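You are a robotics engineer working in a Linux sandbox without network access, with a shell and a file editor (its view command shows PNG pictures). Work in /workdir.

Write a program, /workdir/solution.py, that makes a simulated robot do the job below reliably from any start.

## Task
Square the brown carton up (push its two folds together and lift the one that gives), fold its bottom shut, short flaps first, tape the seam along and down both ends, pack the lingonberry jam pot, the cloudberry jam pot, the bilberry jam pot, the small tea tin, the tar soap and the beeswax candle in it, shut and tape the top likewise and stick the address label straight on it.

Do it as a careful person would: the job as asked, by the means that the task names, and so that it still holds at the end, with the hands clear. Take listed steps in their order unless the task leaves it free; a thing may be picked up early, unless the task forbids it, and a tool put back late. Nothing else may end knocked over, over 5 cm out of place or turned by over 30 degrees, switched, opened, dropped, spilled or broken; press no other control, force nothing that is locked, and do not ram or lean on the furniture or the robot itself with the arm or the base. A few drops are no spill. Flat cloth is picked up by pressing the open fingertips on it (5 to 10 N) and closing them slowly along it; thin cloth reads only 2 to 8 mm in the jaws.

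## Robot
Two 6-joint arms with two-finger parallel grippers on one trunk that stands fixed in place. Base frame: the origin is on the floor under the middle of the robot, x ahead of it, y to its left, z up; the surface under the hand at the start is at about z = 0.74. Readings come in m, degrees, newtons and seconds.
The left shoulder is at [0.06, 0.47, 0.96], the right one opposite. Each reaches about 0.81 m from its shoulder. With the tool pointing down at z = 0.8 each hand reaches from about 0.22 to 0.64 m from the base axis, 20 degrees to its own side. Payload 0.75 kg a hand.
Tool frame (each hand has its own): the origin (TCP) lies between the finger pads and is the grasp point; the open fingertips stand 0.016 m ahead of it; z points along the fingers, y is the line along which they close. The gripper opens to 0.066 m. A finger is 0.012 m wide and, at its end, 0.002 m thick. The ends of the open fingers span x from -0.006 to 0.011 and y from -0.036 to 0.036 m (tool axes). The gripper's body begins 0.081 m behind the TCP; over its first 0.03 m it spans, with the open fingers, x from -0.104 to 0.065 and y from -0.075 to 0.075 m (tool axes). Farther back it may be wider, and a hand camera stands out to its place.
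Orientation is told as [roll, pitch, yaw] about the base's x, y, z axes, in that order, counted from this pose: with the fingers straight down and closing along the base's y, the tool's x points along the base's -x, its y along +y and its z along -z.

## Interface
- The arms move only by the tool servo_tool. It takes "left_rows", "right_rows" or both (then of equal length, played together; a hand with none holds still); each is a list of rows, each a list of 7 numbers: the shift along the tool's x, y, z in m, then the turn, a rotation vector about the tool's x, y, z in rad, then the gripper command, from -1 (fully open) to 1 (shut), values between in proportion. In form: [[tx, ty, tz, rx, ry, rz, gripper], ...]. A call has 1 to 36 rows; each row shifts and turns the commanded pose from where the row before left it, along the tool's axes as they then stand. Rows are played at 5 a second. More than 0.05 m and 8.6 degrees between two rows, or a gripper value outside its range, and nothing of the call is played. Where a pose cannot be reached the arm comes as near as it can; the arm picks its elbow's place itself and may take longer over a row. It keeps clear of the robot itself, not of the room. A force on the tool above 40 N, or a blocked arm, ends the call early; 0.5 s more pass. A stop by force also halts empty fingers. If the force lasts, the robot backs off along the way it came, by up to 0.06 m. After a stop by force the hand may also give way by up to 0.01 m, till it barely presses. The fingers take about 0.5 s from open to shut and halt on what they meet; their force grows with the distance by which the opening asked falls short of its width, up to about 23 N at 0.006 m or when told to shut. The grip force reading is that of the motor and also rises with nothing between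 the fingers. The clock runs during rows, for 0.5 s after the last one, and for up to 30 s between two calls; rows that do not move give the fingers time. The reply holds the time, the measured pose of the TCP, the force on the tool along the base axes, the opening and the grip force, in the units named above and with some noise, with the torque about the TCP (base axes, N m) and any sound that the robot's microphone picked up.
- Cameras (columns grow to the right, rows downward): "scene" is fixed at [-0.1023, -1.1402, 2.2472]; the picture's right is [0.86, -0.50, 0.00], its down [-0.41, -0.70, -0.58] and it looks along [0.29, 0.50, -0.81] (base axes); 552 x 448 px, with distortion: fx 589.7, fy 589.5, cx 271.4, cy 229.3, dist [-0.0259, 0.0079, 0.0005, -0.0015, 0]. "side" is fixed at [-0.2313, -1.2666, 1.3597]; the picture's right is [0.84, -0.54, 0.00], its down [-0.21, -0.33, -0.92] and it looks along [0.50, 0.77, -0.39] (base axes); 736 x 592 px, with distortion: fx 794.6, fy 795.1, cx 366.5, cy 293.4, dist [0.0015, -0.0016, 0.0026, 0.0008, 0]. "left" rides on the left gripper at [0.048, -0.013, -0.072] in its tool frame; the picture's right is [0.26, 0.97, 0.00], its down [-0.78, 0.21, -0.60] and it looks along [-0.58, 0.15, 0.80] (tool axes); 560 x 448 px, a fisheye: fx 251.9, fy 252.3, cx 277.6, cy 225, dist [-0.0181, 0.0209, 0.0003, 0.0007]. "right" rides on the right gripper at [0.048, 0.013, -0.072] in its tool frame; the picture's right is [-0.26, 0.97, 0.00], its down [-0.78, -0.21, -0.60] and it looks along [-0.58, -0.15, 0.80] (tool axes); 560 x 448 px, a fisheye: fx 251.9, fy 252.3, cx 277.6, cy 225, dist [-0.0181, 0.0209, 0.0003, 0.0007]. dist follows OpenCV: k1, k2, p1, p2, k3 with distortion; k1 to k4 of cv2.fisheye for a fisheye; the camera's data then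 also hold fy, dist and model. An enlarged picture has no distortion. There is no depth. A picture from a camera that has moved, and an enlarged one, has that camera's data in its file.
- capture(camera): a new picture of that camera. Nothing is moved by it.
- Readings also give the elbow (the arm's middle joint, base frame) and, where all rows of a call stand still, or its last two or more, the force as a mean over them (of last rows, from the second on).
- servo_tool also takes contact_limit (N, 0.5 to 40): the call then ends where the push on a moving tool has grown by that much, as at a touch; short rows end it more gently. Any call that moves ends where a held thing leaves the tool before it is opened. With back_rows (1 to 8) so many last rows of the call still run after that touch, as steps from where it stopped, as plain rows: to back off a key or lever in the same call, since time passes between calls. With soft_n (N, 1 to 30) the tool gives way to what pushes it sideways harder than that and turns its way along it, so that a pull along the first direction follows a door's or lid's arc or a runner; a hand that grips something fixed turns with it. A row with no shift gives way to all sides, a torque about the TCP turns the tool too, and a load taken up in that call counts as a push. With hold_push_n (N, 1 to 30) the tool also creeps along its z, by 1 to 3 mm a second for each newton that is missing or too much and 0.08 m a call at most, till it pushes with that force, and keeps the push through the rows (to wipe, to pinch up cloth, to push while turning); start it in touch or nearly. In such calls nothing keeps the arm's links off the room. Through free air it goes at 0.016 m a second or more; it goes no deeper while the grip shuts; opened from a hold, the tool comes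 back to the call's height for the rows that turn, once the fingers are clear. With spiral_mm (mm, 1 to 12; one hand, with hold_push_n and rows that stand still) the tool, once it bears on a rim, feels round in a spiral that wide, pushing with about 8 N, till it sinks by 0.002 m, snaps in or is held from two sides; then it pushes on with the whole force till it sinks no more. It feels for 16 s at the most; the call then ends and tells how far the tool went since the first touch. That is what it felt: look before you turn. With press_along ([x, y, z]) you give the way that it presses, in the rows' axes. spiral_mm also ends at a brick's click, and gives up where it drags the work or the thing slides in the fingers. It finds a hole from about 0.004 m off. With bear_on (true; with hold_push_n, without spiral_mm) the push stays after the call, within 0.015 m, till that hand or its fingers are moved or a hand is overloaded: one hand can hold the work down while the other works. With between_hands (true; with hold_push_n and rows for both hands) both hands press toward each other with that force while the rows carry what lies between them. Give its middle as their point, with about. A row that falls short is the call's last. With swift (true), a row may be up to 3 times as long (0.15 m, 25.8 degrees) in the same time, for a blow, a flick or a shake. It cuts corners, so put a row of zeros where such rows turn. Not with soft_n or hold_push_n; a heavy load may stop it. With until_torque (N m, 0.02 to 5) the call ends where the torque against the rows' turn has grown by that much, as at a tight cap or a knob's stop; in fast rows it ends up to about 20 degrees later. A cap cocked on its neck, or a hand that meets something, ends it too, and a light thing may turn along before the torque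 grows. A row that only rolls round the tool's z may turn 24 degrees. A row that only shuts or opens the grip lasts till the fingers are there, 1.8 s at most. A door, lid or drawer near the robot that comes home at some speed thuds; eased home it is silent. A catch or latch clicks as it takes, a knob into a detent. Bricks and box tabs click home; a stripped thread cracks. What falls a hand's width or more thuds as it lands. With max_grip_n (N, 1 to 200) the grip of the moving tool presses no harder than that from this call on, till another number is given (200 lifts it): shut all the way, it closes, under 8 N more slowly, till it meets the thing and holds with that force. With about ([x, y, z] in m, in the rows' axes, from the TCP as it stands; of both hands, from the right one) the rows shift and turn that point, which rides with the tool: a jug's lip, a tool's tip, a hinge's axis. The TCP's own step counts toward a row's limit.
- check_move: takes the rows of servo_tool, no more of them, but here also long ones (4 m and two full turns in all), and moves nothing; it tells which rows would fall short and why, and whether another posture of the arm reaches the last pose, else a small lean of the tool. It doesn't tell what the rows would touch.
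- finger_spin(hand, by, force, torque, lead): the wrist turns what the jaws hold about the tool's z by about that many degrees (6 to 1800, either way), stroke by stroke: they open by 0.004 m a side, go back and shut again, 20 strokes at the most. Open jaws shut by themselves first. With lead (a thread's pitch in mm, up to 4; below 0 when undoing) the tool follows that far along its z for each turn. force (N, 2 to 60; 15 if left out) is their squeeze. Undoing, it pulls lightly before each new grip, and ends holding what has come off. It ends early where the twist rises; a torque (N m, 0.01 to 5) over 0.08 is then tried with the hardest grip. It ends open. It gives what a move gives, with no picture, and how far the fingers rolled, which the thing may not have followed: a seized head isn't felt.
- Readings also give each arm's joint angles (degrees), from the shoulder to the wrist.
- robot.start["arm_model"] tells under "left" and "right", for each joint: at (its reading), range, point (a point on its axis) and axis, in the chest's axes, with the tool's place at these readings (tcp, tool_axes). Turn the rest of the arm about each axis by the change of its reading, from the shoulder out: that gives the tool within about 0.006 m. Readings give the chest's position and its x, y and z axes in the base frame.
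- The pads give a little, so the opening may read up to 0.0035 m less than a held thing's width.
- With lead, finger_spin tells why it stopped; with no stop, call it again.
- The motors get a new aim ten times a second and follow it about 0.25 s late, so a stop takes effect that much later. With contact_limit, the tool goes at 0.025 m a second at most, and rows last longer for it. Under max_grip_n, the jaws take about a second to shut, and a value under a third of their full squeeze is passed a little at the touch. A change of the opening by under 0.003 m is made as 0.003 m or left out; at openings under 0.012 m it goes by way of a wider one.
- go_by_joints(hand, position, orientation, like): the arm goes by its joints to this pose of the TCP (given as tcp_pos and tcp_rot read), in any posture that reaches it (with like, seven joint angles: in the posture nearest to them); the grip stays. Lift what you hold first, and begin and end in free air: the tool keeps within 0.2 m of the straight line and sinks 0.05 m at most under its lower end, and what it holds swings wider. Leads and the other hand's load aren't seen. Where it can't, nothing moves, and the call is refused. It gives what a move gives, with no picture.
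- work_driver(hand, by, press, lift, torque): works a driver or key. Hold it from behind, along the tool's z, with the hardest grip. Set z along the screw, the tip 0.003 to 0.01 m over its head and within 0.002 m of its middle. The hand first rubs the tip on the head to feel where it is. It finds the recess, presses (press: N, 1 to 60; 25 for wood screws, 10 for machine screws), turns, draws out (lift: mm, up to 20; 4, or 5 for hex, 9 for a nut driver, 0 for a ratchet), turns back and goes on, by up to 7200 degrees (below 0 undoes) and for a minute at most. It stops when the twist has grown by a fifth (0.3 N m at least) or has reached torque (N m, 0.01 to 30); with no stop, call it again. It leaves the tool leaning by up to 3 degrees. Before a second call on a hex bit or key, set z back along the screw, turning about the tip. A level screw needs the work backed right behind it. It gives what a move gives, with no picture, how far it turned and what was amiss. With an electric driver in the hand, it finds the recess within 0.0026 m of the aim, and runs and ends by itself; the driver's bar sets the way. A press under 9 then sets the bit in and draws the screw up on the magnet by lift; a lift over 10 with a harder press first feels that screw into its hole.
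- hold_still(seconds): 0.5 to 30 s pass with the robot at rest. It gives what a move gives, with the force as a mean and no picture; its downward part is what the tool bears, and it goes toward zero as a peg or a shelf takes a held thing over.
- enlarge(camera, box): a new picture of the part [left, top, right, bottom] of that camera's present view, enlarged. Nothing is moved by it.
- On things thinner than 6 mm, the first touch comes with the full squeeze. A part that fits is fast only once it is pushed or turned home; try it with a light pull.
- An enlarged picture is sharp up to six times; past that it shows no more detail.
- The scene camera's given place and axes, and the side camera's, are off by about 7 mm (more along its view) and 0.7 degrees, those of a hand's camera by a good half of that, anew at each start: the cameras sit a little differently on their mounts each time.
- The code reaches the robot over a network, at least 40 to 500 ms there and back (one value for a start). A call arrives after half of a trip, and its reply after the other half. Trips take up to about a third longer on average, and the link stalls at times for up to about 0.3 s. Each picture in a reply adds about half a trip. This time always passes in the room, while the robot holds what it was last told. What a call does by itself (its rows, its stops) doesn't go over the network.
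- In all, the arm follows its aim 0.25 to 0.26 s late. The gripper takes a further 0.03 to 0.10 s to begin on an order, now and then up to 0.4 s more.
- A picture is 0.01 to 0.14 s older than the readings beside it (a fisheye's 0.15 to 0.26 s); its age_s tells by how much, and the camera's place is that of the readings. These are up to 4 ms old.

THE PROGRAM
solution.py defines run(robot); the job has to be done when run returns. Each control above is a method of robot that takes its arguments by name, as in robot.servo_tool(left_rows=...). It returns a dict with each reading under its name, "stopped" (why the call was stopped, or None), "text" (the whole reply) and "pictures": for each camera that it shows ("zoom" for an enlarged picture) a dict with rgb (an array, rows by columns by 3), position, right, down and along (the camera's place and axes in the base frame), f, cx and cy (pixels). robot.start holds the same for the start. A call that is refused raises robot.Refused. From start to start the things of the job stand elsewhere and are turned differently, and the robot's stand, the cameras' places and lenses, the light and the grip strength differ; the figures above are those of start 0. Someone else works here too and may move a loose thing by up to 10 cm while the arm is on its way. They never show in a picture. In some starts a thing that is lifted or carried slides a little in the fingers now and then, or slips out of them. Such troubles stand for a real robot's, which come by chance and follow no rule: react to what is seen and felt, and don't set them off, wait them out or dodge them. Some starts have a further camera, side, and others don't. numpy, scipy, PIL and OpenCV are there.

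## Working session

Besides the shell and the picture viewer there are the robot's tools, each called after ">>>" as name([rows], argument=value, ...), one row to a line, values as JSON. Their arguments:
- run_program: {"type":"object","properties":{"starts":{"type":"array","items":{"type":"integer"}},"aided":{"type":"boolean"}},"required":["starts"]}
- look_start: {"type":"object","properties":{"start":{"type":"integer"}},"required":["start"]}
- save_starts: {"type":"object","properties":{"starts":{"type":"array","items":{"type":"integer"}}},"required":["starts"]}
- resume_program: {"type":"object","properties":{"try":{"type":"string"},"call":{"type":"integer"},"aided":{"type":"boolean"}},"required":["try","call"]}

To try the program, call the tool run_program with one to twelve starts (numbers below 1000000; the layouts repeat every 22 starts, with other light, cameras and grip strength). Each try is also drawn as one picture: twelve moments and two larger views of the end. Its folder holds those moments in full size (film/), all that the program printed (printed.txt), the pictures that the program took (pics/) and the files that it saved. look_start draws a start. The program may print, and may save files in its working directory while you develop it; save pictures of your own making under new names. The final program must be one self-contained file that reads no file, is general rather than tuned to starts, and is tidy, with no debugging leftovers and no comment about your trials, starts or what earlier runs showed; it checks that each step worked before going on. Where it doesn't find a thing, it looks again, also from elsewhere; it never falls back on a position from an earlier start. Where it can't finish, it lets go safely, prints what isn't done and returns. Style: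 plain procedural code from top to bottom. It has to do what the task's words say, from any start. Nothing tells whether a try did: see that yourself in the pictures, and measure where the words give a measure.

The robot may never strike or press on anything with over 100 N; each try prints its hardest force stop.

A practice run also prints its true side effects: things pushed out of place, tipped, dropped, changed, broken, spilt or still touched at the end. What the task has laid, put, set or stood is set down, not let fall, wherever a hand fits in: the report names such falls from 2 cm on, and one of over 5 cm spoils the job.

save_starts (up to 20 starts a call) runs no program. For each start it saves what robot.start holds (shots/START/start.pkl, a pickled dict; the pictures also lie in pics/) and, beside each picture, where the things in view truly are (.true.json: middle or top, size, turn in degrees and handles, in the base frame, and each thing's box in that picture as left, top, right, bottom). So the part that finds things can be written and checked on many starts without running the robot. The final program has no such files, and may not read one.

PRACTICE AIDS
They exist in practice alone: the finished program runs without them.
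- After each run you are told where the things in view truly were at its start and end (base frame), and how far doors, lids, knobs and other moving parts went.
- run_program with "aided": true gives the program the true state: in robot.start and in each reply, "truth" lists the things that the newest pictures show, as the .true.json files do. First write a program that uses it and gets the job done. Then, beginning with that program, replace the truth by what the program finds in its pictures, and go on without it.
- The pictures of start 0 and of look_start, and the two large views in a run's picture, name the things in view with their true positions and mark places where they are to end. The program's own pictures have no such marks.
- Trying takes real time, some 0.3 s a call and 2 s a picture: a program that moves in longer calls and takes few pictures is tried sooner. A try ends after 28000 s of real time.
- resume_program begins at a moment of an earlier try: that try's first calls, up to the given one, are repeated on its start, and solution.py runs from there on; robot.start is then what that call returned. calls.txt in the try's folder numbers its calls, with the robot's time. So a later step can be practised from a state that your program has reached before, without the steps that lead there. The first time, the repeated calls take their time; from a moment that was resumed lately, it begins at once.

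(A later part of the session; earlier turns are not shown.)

```bash
cd /workdir && ls -la src dev && wc -l src/*.py && cat src/a_motion.py
```

```text
dev:
total 192
drwxr-xr-x 2 agent agent 4096 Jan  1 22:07 .
drwxr-xr-x 9 agent agent 4096 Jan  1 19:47 ..
-rw-r--r-- 1 agent agent  145 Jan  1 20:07 ALL
-rw-r--r-- 1 agent agent 4329 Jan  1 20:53 aid.py
-rw-r--r-- 1 agent agent  507 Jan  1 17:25 build.py
-rw-r--r-- 1 agent agent 2008 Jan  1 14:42 carve.py
-rw-r--r-- 1 agent agent 1992 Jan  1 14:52 coll.py
-rw-r--r-- 1 agent agent 6066 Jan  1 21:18 dry.py
-rw-r--r-- 1 agent agent  315 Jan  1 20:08 dryall.sh
-rw-r--r-- 1 agent agent 2556 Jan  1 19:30 e.py
-rw-r--r-- 1 agent agent 1274 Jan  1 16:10 e_close.py
-rw-r--r-- 1 agent agent 1972 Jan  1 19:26 e_flip.py
-rw-r--r-- 1 agent agent 2419 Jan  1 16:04 e_hold.py
-rw-r--r-- 1 agent agent 1219 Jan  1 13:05 e_overfold.py
-rw-r--r-- 1 agent agent 1320 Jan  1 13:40 e_short.py
-rw-r--r-- 1 agent agent  829 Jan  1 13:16 e_stand.py
-rw-r--r-- 1 agent agent 1378 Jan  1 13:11 e_tip2.py
-rw-r--r-- 1 agent agent    1 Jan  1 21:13 exp.py
-rwxr-xr-x 1 agent agent  265 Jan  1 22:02 fl.sh
-rw-r--r-- 1 agent agent 4811 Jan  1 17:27 flaps.py
-rw-r--r-- 1 agent agent 2155 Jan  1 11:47 geo.py
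-rw-r--r-- 1 agent agent  643 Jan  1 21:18 guns.json
-rwxr-xr-x 1 agent agent  210 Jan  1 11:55 last.sh
-rwxr-xr-x 1 agent agent  356 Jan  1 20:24 lg.sh
-rw-r--r-- 1 agent agent 9648 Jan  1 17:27 lib.py
-rw-r--r-- 1 agent agent  652 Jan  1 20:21 mk.py
-rw-r--r-- 1 agent agent  963 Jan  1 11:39 mont.py
-rw-r--r-- 1 agent agent 1386 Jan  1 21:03 ov.py
-rw-r--r-- 1 agent agent 1221 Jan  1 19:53 scan.py
-rw-r--r-- 1 agent agent  264 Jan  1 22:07 src.py
-rw-r--r-- 1 agent agent 1629 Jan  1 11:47 t1.py
-rw-r--r-- 1 agent agent 1324 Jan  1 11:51 t2.py
-rw-r--r-- 1 agent agent 1792 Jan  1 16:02 t3.py
-rw-r--r-- 1 agent agent 1213 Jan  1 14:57 t4.py
-rw-r--r-- 1 agent agent  963 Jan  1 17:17 t5.py
-rw-r--r-- 1 agent agent  530 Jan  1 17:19 t6.py
-rw-r--r-- 1 agent agent 1255 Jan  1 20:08 t7.py
-rw-r--r-- 1 agent agent 1152 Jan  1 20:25 t8.py
-rw-r--r-- 1 agent agent  792 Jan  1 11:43 tab.py
-rw-r--r-- 1 agent agent  435 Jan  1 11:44 tab2.py
-rw-r--r-- 1 agent agent  699 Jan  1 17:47 tv.py
-rw-r--r-- 1 agent agent 4995 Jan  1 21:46 x.py

src:
total 64
drwxr-xr-x 2 agent agent  4096 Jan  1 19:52 .
drwxr-xr-x 9 agent agent  4096 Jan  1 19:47 ..
-rw-r--r-- 1 agent agent 10420 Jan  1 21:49 a_motion.py
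-rw-r--r-- 1 agent agent 14252 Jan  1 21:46 c_goods.py
-rw-r--r-- 1 agent agent 16028 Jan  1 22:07 d_carton.py
-rw-r--r-- 1 agent agent  5676 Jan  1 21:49 e_tape.py
-rw-r--r-- 1 agent agent  2764 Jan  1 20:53 f_flip.py
  273 src/a_motion.py
  303 src/c_goods.py
  339 src/d_carton.py
  140 src/e_tape.py
   57 src/f_flip.py
 1112 total
"""Squares up a flat carton, seals its bottom, packs it, seals its top and labels it."""
import math

import cv2
import numpy as np
from scipy.spatial.transform import Rotation

X, Y, Z = np.eye(3)
HANDS = ('left', 'right')
OPEN, SHUT = -1.0, 1.0
TABLE = 0.74
STRAIGHT_DOWN = np.diag([-1.0, 1.0, -1.0])
SHOULDER = {'left': np.array([0.06, 0.47, 0.96]), 'right': np.array([0.06, -0.47, 0.96])}
UPPER_ARM, FOREARM, WRIST_TO_TCP = 0.3058, 0.3, 0.1997
JOINT_LOW = np.array([-175, -100, -5, -172, -100, -172])
JOINT_HIGH = np.array([175, 68, 160, 172, 122, 172])
JOINT_SIGN = {'left': np.array([-1, 1, 1, -1, 1, -1]), 'right': np.ones(6)}

S = {}  # the robot, its newest readings, what the hands were told and where things were seen


class GiveUp(Exception):
    """A step could not be done."""


# ---------------------------------------------------------------- geometry

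def vec(*values):
    return np.array(values, float)


def unit(v):
    return v / np.linalg.norm(v)


def heading(az):
    return vec(math.cos(math.radians(az)), math.sin(math.radians(az)), 0)


def axes_of(az):
    return heading(az), heading(az + 90)


def sloping(direction, degrees):
    return math.cos(math.radians(degrees)) * direction + math.sin(math.radians(degrees)) * Z


def azimuth(v):
    return float(np.degrees(np.arctan2(v[1], v[0])))


def wrap(angle, period=360):
    return (angle + period / 2) % period - period / 2


def spin(rotvec):
    return cv2.Rodrigues(np.asarray(rotvec, float))[0]


def rotvec_of(R):
    return cv2.Rodrigues(R)[0].ravel()


def turn(axis, degrees):
    return spin(axis * math.radians(degrees))


def pointing(az, pitch=90, roll=0):
    """Tool axes for fingers that point to az, pitch below level. Roll 0 has the hand's camera below them."""
    return turn(Z, az) @ turn(Y, pitch - 90) @ STRAIGHT_DOWN @ turn(Z, -roll)


def grip_for(gap):
    return float(np.clip(1 - gap / 0.033, OPEN, SHUT))


def raised(pose, by):
    return (pose[0] + by * Z, *pose[1:])


def between(a, b, steps):
    """The poses from a (left out) to b."""
    rv = rotvec_of(a[1].T @ b[1])
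    return [(a[0] + (b[0] - a[0]) * k / steps, a[1] @ spin(rv * k / steps)) for k in range(1, steps + 1)]


def steps_for(a, b, length, degrees):
    angle = np.degrees(np.linalg.norm(rotvec_of(a[1].T @ b[1])))
    return max(1, int(np.ceil(max(np.linalg.norm(b[0] - a[0]) / length, angle / degrees) - 1e-6)))


# ---------------------------------------------------------------- the arms

def postures(hand, p, R):
    """The wrist's distance from the shoulder and the two sets of joint angles that reach a pose."""
    x, y, z = (p - WRIST_TO_TCP * R[:, 2] - SHOULDER[hand]).tolist()
    reach = math.sqrt(x * x + y * y + z * z)
    m = min(max(reach, 0.05), UPPER_ARM + FOREARM - 1e-4)
    waist, rise = math.atan2(y, x), math.atan2(z, math.hypot(x, y))
    lift = rise + math.acos((UPPER_ARM ** 2 + m * m - FOREARM ** 2) / (2 * UPPER_ARM * m))
    slope = math.acos((FOREARM ** 2 + m * m - UPPER_ARM ** 2) / (2 * FOREARM * m)) - rise
    cw, sw, cs, ss = math.cos(waist), math.sin(waist), math.cos(slope), math.sin(slope)
    M = (np.array([[cw * cs, sw * cs, -ss], [-sw, cw, 0], [cw * ss, sw * ss, cs]]) @ R).tolist()
    bend, twist = math.atan2(math.hypot(M[1][2], M[2][2]), M[0][2]), math.atan2(M[1][2], -M[2][2])
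    ct, st = math.cos(twist), math.sin(twist)
    roll = math.atan2(math.sin(bend) * M[0][1] + math.cos(bend) * (ct * M[2][1] - st * M[1][1]), ct * M[1][1] + st * M[2][1])
    waist, lift, slope, twist, bend, roll = map(math.degrees, (waist, lift, slope, twist, bend, roll))
    arm = [waist, 78.8 - lift, slope + 11.2 + lift]
    return reach, np.array([arm + [twist, bend, roll], arm + [wrap(twist + 180), -bend, wrap(roll + 180)]])


def pose_of(hand, q):
    """The tool's pose at these joint angles."""
    lift = 78.8 - q[1]
    slope = q[2] - 11.2 - lift
    wrist = SHOULDER[hand] + UPPER_ARM * sloping(heading(q[0]), lift) + FOREARM * sloping(heading(q[0]), -slope)
    R = turn(Z, q[0]) @ turn(Y, slope) @ turn(X, q[3]) @ turn(Y, q[4]) @ turn(X, q[5]) @ np.c_[-Z, Y, X]
    return wrist + WRIST_TO_TCP * R[:, 2], R


def ease(reach, q):
    """How far a posture is from the joints' ends, full stretch and a straight wrist, in about degrees."""
    return min((0.6 - reach) * 500, np.minimum(q - JOINT_LOW, JOINT_HIGH - q).min(), abs(q[4]) - 6)


def ease_along(hand, q, ways):
    """The least ease on the path through ways, for an arm that starts in posture q."""
    least = 90.0
    for a, b in zip([ways[0]] + list(ways), ways):
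        for p, R in between(a, b, steps_for(a, b, 0.04, 10)):
            reach, options = postures(hand, p, R)
            changes = wrap(options - q)
            q = q + changes[np.abs(changes).sum(axis=1).argmin()]
            least = min(least, ease(reach, q))
    return least


def best_posture(hand, ways):
    """The ease of a path and the posture to begin it in."""
    now = joints(hand)
    rated = [(ease_along(hand, q, ways), q) for q in postures(hand, *ways[0][:2])[1]]
    return max(rated, key=lambda r: min(r[0], 12) - 0.01 * np.abs(r[1] - now).max())


def call(name, **args):
    reply = getattr(S['robot'], name)(**args)
    if 'left_tcp_pos' in reply:
        S['now'] = reply
    S['heard'] += ' '.join(line for line in reply['text'].split('\n') if line.startswith('heard'))
    return reply


def joints(hand):
    return np.delete(np.array(S['now'][hand + '_joint angles'], float), 2) * JOINT_SIGN[hand]


def tool(hand):
    """The pose that the tool is read at."""
    R = Rotation.from_euler('xyz', S['now'][hand + '_tcp_rot'], degrees=True).as_matrix()
    return np.array(S['now'][hand + '_tcp_pos'], float), R @ STRAIGHT_DOWN


def gap(hand):
    return S['now'][hand + '_finger_gap']


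def reset_aim(hand, p, R):
    S['aim'][hand] = S['told'][hand] = (p, R)
    S['bias'][hand] = np.zeros(6)


def move(left=None, right=None, speed=0.15, rate=38, rest=1, **options):
    """Lead the hands through lists of (position, axes[, grip]). Tells whether they were not stopped."""
    ways = {h: w for h, w in zip(HANDS, (left, right)) if w}
    rows = {h: [] for h in ways}
    for i in range(max(map(len, ways.values()))):
        goals = {}
        for h, w in ways.items():
            p, R, *grip = w[min(i, len(w) - 1)]
            S['aim'][h] = (p, R)
            S['grip'][h] = grip[0] if grip else S['grip'][h]
            goals[h] = (p + S['bias'][h][:3], spin(S['bias'][h][3:]) @ R)
        steps = max(steps_for(S['told'][h], goals[h], speed / 5, rate / 5) for h in ways)
        for h in ways:
            for p, R in between(S['told'][h], goals[h], steps):
                p0, R0 = S['told'][h]
                rows[h].append([*map(float, R0.T @ (p - p0)), *map(float, rotvec_of(R0.T @ R)), S['grip'][h]])
                S['told'][h] = (p, R)
    for h in ways:
        rows[h] += [[0.0] * 6 + [S['grip'][h]]] * rest
    for i in range(0, max(map(len, rows.values())), 36):
        reply = call('servo_tool', **{h + '_rows': r[i:i + 36] for h, r in rows.items()}, **options)
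        if reply['stopped'] or 'out of reach' in reply['text']:
            for h in ways:
                reset_aim(h, *tool(h))
            return False
    return True


def go(hand, *ways, **options):
    return move(**{hand: list(ways)}, **options)


def shift(hand, *offsets, **options):
    """Move the aim by offsets, each counted from where it is now."""
    p, R = S['aim'][hand]
    return go(hand, *[(p + d, R) for d in offsets], **options)


def set_grip(hand, grip, rest=4):
    return go(hand, (*S['aim'][hand], grip), rest=rest)


def press_down(hand, push, offset, **options):
    """Move by an offset while the robot keeps a downward push. The aim follows as the tool creeps down."""
    p, R = S['aim'][hand]
    done = go(hand, (p + offset, R), hold_push_n=push, press_along=(R.T @ -Z).tolist(), **options)
    crept = tool(hand)[0][2] - S['aim'][hand][0][2]
    S['aim'][hand], S['told'][hand] = raised(S['aim'][hand], crept), raised(S['told'][hand], crept)
    return done


def trim(hand, free=None, gain=0.85):
    """The joints are soft: from now on, ask for as much more as the tool fell short, except along free."""
    (p, R), (q, Q) = S['aim'][hand], tool(hand)
    short = p - q
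    if free is not None:
        short -= free * (short @ free)
    S['bias'][hand] = S['bias'][hand] + gain * np.r_[short, rotvec_of(R @ Q.T)]


def detour(hand, goal, q):
    """By how much to rise first and to come down last, so that a move by the joints clears what stands on the table."""
    blocks, now, rated = obstacles(), S['aim'][hand], []
    wanted = min(0.05, room_for(now, blocks) - 0.008, room_for(goal, blocks) - 0.008)
    for up, down in ((0, 0), (0.06, 0), (0, 0.06), (0.06, 0.06), (0.12, 0), (0, 0.12), (0.12, 0.06), (0.06, 0.12), (0.12, 0.12), (0.2, 0.12), (0.12, 0.2)):
        ends = []
        for pose, like, by in ((now, joints(hand), up), (goal, q, down)):
            reach, options = postures(hand, *raised(pose, by)[:2])
            nearest = options[np.abs(options - like).sum(axis=1).argmin()]
            ends += [nearest] if by == 0 or ease(reach, nearest) > 0 else []
        if len(ends) == 2:
            room = min(room_for(pose_of(hand, ends[0] + s * (ends[1] - ends[0])), blocks) for s in np.linspace(0.05, 0.95, 15))
            rated.append((room, up, down))
            if room > wanted:
                break
    return max(rated)[1:]


def travel(hand, *ways):
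    """Go through free air to the first of ways, in the posture that suits all of them."""
    q = best_posture(hand, ways)[1]
    up, down = detour(hand, ways[0][:2], q)
    if up:
        shift(hand, up * Z, rest=0)
    if len(ways[0]) > 2 and ways[0][2] != S['grip'][hand]:
        set_grip(hand, ways[0][2], rest=0)
    p, R = raised(ways[0], down)[:2]
    rpy = Rotation.from_matrix(R @ STRAIGHT_DOWN).as_euler('xyz', degrees=True)
    try:
        call('go_by_joints', hand=hand, position=p.tolist(), orientation=rpy.tolist(),
             like=np.insert(q * JOINT_SIGN[hand], 2, 0).tolist())
    except S['robot'].Refused:
        raise GiveUp(f'the {hand} arm finds no way')
    reset_aim(hand, p, R)
    if down:
        go(hand, ways[0])


def begin(robot):
    S.update(robot=robot, now=robot.start, heard='', aim={}, told={}, bias={}, grip={h: OPEN for h in HANDS})
    for hand in HANDS:
        reset_aim(hand, *tool(hand))
```

```bash
cd /workdir && cat src/d_carton.py
```

```text
# ---------------------------------------------------------------- squaring the carton up

LONG, SHORT, FLAP = 0.107, 0.0765, 0.075  # half length, half width, a flap's depth
GYRATION = 0.115  # the flat carton's mean radius, for its friction on the table
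HIGH, LOW = 0.172, 0.099  # the upper creases over the table: standing on open flaps, standing on its bottom


def tip_at(point, R, grip=OPEN):
    return point - 0.016 * R[:, 2], R, grip


def tip(hand):
    p, R = tool(hand)
    return p + 0.016 * R[:, 2]


def lift_off(hand, by=0.1):
    shift(hand, by * Z)


def feel(hand, pose, direction, first, last):
    """Step from a pose along a direction till the hand lags. Tells how far to aim for a bare touch."""
    lags = []
    for distance in np.arange(first, last, 0.004):
        if not go(hand, (pose[0] + distance * direction, *pose[1:]), speed=0.05):
            return (tool(hand)[0] - pose[0]) @ direction
        lags.append((S['aim'][hand][0] - tool(hand)[0]) @ direction)
        if lags[-1] > lags[0] + 0.004:
            break
    return distance - lags[-1] + lags[0]


def touch_down(hand, pose):
    """Lower the fingertips till something stops them. Tells how far above the pose that is."""
    go(hand, raised(pose, 0.027))
    trim(hand)
    return -feel(hand, pose, -Z, -0.012, 0.017)


def edge_pushes():
    """Straight pushes with both open fingertips on an edge of the flat carton: their start, way and end, and the
    shift and turn that they give it, all in the carton's own axes."""
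    for side, (depth, half) in zip((0, 90, 180, 270), 2 * [(0.187, 0.123), (0.128, 0.182)]):
        for offset in np.linspace(0.06 - half, half - 0.06, 5):
            for skew in (-20, -10, 0, 10, 20):
                way, across = axes_of(side + 180 + skew)
                start = depth * heading(side) + offset * heading(side + 90) - (0.016 + 0.0007 * abs(skew)) * way
                middle, az = 0 * Z, 0.0
                for length in np.arange(0.02, 0.29, 0.005):
                    for point in (start + length * way + 0.036 * s * across for s in (-1, 1)):
                        out, along = axes_of(side + az)
                        into, arm = max(0, depth - (point - middle) @ out), (point - middle) @ along
                        middle = middle - out * into * GYRATION ** 2 / (GYRATION ** 2 + arm ** 2)
                        az += math.degrees(into * arm / (GYRATION ** 2 + arm ** 2))
                    if abs((start + length * way - middle) @ along) > half - 0.04:
                        break
                    yield start, side + 180 + skew, start + length * way, middle, az


def flat_outline(middle, az):
    ring = [(s, t) for s in np.linspace(-1, 1, 13) for t in np.linspace(-1, 1, 9) if max(abs(s), abs(t)) == 1]
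    return middle + np.array(ring) * (0.182, 0.123) @ np.array(axes_of(az))


def misplacement(middle, az):
    P, pop_az = S['pop place']
    d = middle - 0.075 * heading(az) - P
    return math.sqrt(2.5 * d[0] ** 2 + d[1] ** 2 + (0.0035 * wrap(az - pop_az)) ** 2)


def best_push():
    """The hand's path for the push that brings the flat carton nearest to where it is popped open."""
    O, az = S['carton']
    middle, T, blocks = O + 0.075 * heading(az), turn(Z, az), obstacles()[:-1]
    least = min(0.012, clearance(flat_outline(middle, az), blocks).min() - 0.002)
    rated = [(misplacement(middle + T @ by, az + swing) + 0.05 * np.linalg.norm(end - start), start, way, end, by, swing)
             for start, way, end, by, swing in edge_pushes()]
    for cost, start, way, end, by, swing in sorted(rated, key=lambda push: push[0]):
        if cost > misplacement(middle, az):
            return None
        if min(clearance(flat_outline(middle + s * T @ by, az + s * swing), blocks).min() for s in (0.5, 1)) < least:
            continue
        for pitch, flip in ((90, 0), (90, 180), (75, 0), (75, 180), (62, 0), (62, 180)):
            R = pointing(az + way + flip, pitch)
            path = [tip_at(middle + T @ point, R) for point in (start + 0.1 * Z, start, end)]
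            swept = path + between(path[1], path[2], 6)
            if min(room_for(pose, blocks) for pose in swept) > 0.012 and best_posture('right', path)[0] > 1:
                return path, (middle + T @ by - 0.075 * heading(az + swing), az + swing)
    return None


def place_carton():
    """Push the flat carton to where both hands reach its folds."""
    for _ in range(10):
        find_carton()
        O, az = S['carton']
        miss = misplacement(O + 0.075 * heading(az), az)
        push = best_push() if miss > 0.024 else None
        if push is None:
            break
        (above, first, last), S['carton'] = push
        travel('right', above, first, last)
        level = touch_down('right', first) + 0.004
        level = level if level > -0.007 else 0.005  # beyond the table's edge there is nothing to feel
        go('right', raised(first, level + 0.015), raised(first, level), speed=0.08)
        for _ in range(2):
            if go('right', raised(last, level), speed=0.07):
                trim('right')
        go('right', (last[0] + 0.015 * unit(first[0] - last[0]) + 0.02 * Z, last[1]), raised(last, 0.12))
    if miss > 0.05:
        raise GiveUp('the carton could not be brought within reach')


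def pop_open(height):
    """Push the two folds together and lift the right one till the carton gives. Tells whether it did.

    It gives only where the fingertips' corners meet the folds near their creases."""
    O, az = S['carton']
    ex, R = heading(az), pointing(az + 180, 77)
    stop, start = tip_at(O - 0.122 * ex, pointing(az, 55, 90), SHUT), tip_at(O + 0.277 * ex, R, 0.5)
    travel('left', raised(stop, 0.1), stop, tip_at(O - 0.13 * ex, pointing(az, 44)))
    go('left', raised(stop, touch_down('left', stop) - 0.007))
    travel('right', raised(start, 0.1), start, *[fold_pose(O, az, angle, 0) for angle in (20, 90, 135)])
    level = touch_down('right', start) + height
    go('right', raised(start, level + 0.02), raised(start, level), speed=0.05)

    def toward(length, rise):
        foot = O + ((tip('left') - O) @ ex) * ex + ((tip('left') - O) @ heading(az + 90) * 0.5) * heading(az + 90)
        return tip_at(foot + level * Z + length * sloping(ex, rise), R, 0.5)

    def span():
        return np.linalg.norm(tip('right') - tip('left'))

    go('right', toward(0.337, 0), speed=0.05)
    flat, gave = span(), False
    for length, rise in ((0.337, 11), (0.327, 12), (0.318, 12), (0.31, 12)) if flat > 0.352 else ():
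        if not go('right', toward(length, rise), speed=0.05, rest=3):
            break
        gave = span() < flat - 0.004
        if gave:
            go('right', toward(0.312, 17), speed=0.04, rest=8)
            break
    S['carton'], S['wall angle'] = (O + ((tip('left') - O) @ ex + 0.108) * ex, az), 11
    go('right', toward(0.35, 9), toward(0.39, 6), speed=0.05)
    shift('left', 0.03 * Z - 0.02 * ex)
    return gave


def fold_pose(O, az, angle, squeeze):
    """The right fingers' sides on the free fold, with the side walls at an angle to the table."""
    ex = heading(az)
    R = pointing(az + 180, 90 + np.interp(angle, [12, 50, 70, 90, 125, 150], [-13, 4, 15, 38, 38, 25]))
    touch = vec(-0.009, 0, 0) - np.interp(angle, [55, 85], [0.02, 0]) * vec(0.32, 0, 1)
    return O + 0.106 * ex + 0.005 * Z + (0.15 - squeeze) * sloping(ex, angle) - R @ touch, R, OPEN


def fold_over():
    """Fold the walls well past square, so that they spring back to it."""
    O, az = S['carton']
    ex = heading(az)
    stop = tip_at(O - 0.116 * ex, pointing(az, 44))
    go('left', raised(stop, 0.03))
    go('left', raised(stop, touch_down('left', stop) - 0.006))
    first = max(17, S['wall angle'] + 3)
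    start = fold_pose(O, az, first, 0)
    go('right', (start[0] + 0.03 * ex + 0.01 * Z, *start[1:]))
    trim('right')
    feel('right', start, -ex, -0.012, 0.04)
    O = O + ((tool('right')[0] - start[0]) @ ex - 0.002) * ex
    stop = tip('left')
    for angle in [a for a in (24, 32, 42, 52, 62, 72, 82) if a > first + 3]:
        trim('right', gain=0.7)
        O, stop = O + ((tip('left') - stop) @ ex) * ex, tip('left')
        go('right', fold_pose(O, az, angle - 4, 0), fold_pose(O, az, angle, 0), speed=0.06)
        peek_carton()
    S['carton'], S['wall angle'], S['bias']['right'] = (O, az), 90, S['bias']['right'] * 0.3
    go('right', fold_pose(O, az, 90, 0.01), fold_pose(O, az, 94, 0.016), speed=0.06)
    shift('left', 0.05 * Z - 0.03 * ex, 0.13 * Z - 0.09 * ex, 0.18 * Z - 0.16 * ex)
    S['bias']['right'] = np.zeros(6)
    go('right', *[fold_pose(O, az, a, 0.014) for a in range(95, 121, 5)],
       *[fold_pose(O, az, a, 0.01) for a in (125, 130, 135, 138)], speed=0.06, rest=25)
    peek_carton()
    go('right', *[fold_pose(O, az, a, 0.002) for a in range(135, 80, -10)], speed=0.07, rest=0)
    shift('right', 0.02 * (Z + ex), 0.08 * (Z + ex))


def stand_up(c, box_az):
    """Pinch the upper wall of the lying tube through its bottom end and stand the tube bottom up."""
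    O, az = S['carton']
    ex, ey = axes_of(az)
    pinch = (O + 0.153 * sloping(ex, S['wall angle']) + 0.007 * Z - 0.052 * ey, pointing(az + 90, 13, 90))
    before = (pinch[0] - 0.105 * ey + 0.006 * Z, pointing(az + 90, 15, 90), OPEN)
    put = (c - SHORT * heading(box_az + 90) + (HIGH + 0.003) * Z, pointing(box_az))
    carry = [raised(pinch, 0.11), (put[0] + vec(0.05, -0.05, 0.1), pointing(az + 90, 90, 90)), raised(put, 0.04)]
    travel('right', raised(before, 0.08), before, pinch, *carry, put)
    go('right', before)
    trim('right')
    go('right', pinch, speed=0.08)
    go('right', (*raised(pinch, 0.012), SHUT), speed=0.02, rest=3)
    held = go('right', *carry, speed=0.1, rate=30)
    if held:
        trim('right', free=Z)
        go('right', raised(put, -0.004), speed=0.04)
    set_grip('right', -0.2)
    lift_off('right', 0.14)
    S['box'], S['crease'] = (c, box_az), HIGH


# ---------------------------------------------------------------- shutting the flaps

LOWER_TIP, UPPER_TIP, UNDER_TIP = vec(0.002, 0.036, 0.016), vec(0.002, -0.035, 0.016), vec(-0.004, 0, 0.016)


def on_flap(crease, inward, angle, r):
    """The point r from the crease on the outside of a flap that is folded in by angle."""
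    return crease + r * sloping(inward, 90 - angle) + 0.002 * np.sin(np.radians(angle)) * sloping(inward, 180 - angle)


def far_flap_pose(crease, inward, angle, lift):
    """The lower finger draws the far short flap toward the robot."""
    R = pointing(azimuth(-inward), np.interp(angle, [60, 105], [36, 64]), 90)
    point = on_flap(crease, inward, angle, np.interp(angle, [25, 55], [FLAP, 0.058]))
    return point - np.interp(angle, [15, 50], [0.018, 0]) * sloping(inward, 13) + lift * Z - R @ LOWER_TIP, R, OPEN


def near_flap_pose(crease, inward, angle, lift):
    """The lower finger's back lies on the near short flap's edge."""
    pitch = np.interp(angle, [45, 75, 100], [13, 30, 42])
    R = turn(inward, np.interp(angle, [30, 70], [0, 16])) @ pointing(azimuth(inward), pitch, 90)
    over = 0.032 * sloping(inward, 22 - pitch)
    return on_flap(crease, inward, angle, FLAP) + over + lift * Z - R @ LOWER_TIP, R, OPEN


def short_flaps_pose(height, along, up, pitch):
    """The lower finger's back keeps the near short flap down while the upper fingertip presses the far one."""
    c, az = S['box']
    e, f = axes_of(az)
    R = turn(e, 16) @ pointing(az, pitch, 90)
    return c + along * e + 0.005 * f + (height - 0.004 + up) * Z - R @ UPPER_TIP, R, OPEN


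def long_flap_pose(crease, inward, angle, lift, over, yaw=0):
    """The shut fingers lie on a long flap's edge and reach over it."""
    d, pitch = turn(Z, yaw) @ inward, np.interp(angle, [55, 90], [5, 26])
    R = pointing(azimuth(d), pitch, 180)
    over = over / (d @ inward) * sloping(d, 18 - pitch)
    return on_flap(crease, inward, angle, FLAP) + over + lift * Z - R @ UNDER_TIP, R, SHUT


def lid_pose(height, along, over, lift):
    """The left fingertips press the shut flaps, over beyond the seam."""
    c, az = S['box']
    R = pointing(az - 80, np.interp(lift, [0, 0.04], [25, 21]), 180)
    return c + along * heading(az) + over * heading(az - 80) + (height + lift) * Z - R @ UNDER_TIP, R, SHUT


def short_crease(height, end):
    c, az = S['box']
    e, f = axes_of(az)
    return c + end * LONG * e + 0.012 * f + (height - 0.004) * Z, -end * e


def crease_short_flap(height, end):
    """Fold a short flap right in, so that it springs back only half way."""
    steps = [(0, 0.06), (0, 0.015)] + [(a, np.interp(a, [30, 60], [-0.013, -0.007])) for a in range(0, 101, 10)]
    steps += [(80, 0.005), (60, 0.02), (55, 0.12)]
    path = [(far_flap_pose if end > 0 else near_flap_pose)(*short_crease(height, end), *step) for step in steps]
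    travel('right', *path)
    go('right', path[1])
    go('right', *path[2:-3], speed=0.04)
    go('right', *path[-3:], speed=0.08)


def left_flap_path(height):
    c, az = S['box']
    e, f = axes_of(az)
    steps = [(0, 0.06), (0, 0.02)] + [(a, -0.009) for a in (2, 12, 22, 33, 45, 55, 65, 75, 85, 90)]
    return [long_flap_pose(c + SHORT * f + 0.078 * e + height * Z, -f, a, lift, np.interp(a, [2, 22, 33, 60], [0.02, 0.027, 0.025, 0.018]),
                           np.interp(a, [45, 90], [4, 10])) for a, lift in steps]


def begin_left_flap(height):
    """The right hand holds both short flaps down till the left long flap leans over them.

    The left fingers press on that flap's edge all the while, which also keeps the box from sliding."""
    f, long_path = heading(S['box'][1] + 90), left_flap_path(height)
    travel('left', (long_path[0][0] + 0.08 * f, *long_path[0][1:]), *long_path)
    path = [short_flaps_pose(height, *step) for step in (
        (0.036, 0.17, 30), (0.036, 0.12, 30), (0.052, 0.078, 32), (0.062, 0.05, 35), (0.064, 0.03, 42),
        (0.065, 0.012, 50), (0.062, -0.004, 56), (0.058, -0.016, 58))]
    away = [(path[-1][0] + up * Z - aside * f, *path[-1][1:]) for up, aside in ((0.07, 0.008), (0.15, 0.03), (0.22, 0.15))]
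    travel('right', *path, *away)
    move(left=long_path[:2], right=path[1:2], speed=0.1)
    trim('left')
    trim('right')
    go('left', long_path[2], speed=0.04)
    go('right', *path[2:], speed=0.04)
    peek(height)
    go('left', *long_path[3:6], speed=0.03, rest=3)
    peek(height)
    go('right', away[0], speed=0.06, rest=0)
    go('right', *away[1:], rest=0)


def fold_long_flaps(height):
    """Fold the left flap the rest of the way, then the right one, and hand both over to the left fingertips."""
    go('left', *left_flap_path(height)[6:], lid_pose(height, 0.078, -0.022, -0.014), speed=0.05)
    find_box(height, 'left')
    c, az = S['box']
    e, f = axes_of(az)
    steps = [(0, 0.06), (0, 0.015)] + [(a, -0.007) for a in range(0, 81, 10)] + [(90, -0.012)]
    path = [long_flap_pose(c - SHORT * f + 0.012 * e + height * Z, f, a, lift, 0.025) for a, lift in steps]
    travel('right', (path[0][0] - 0.04 * f, *path[0][1:]), *path)
    go('right', *path[:2])
    trim('right')
    go('right', *path[2:], speed=0.04)
    peek(height)
    go('left', *[lid_pose(height, *step) for step in ((0.078, -0.04, 0.045), (-0.065, -0.04, 0.045), (-0.065, 0.02, 0.035), (-0.065, 0.02, 0.015))])
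    go('left', lid_pose(height, -0.065, 0.02, -0.018), speed=0.04)
    shift('right', 0.06 * Z, 0.12 * Z - 0.1 * f)


def shut_flaps(height):
    for _ in range(4):
        flaps = S['flaps']
        if min(flaps['far'], flaps['near']) < 42:
            crease_short_flap(height, 1 if flaps['far'] < 42 else -1)
            find_box(height, 'far')
            continue
        begin_left_flap(height)
        find_box(height, 'left')
        if S['flaps']['left'] > 21:
            fold_long_flaps(height)
            find_box(height, 'held')
            if min(S['flaps'].values()) > 78:
                return
        shift('left', 0.1 * Z, 0.14 * Z + 0.08 * heading(S['box'][1] + 90))
        find_box(height, 'open')
    raise GiveUp('the flaps could not be shut')
```

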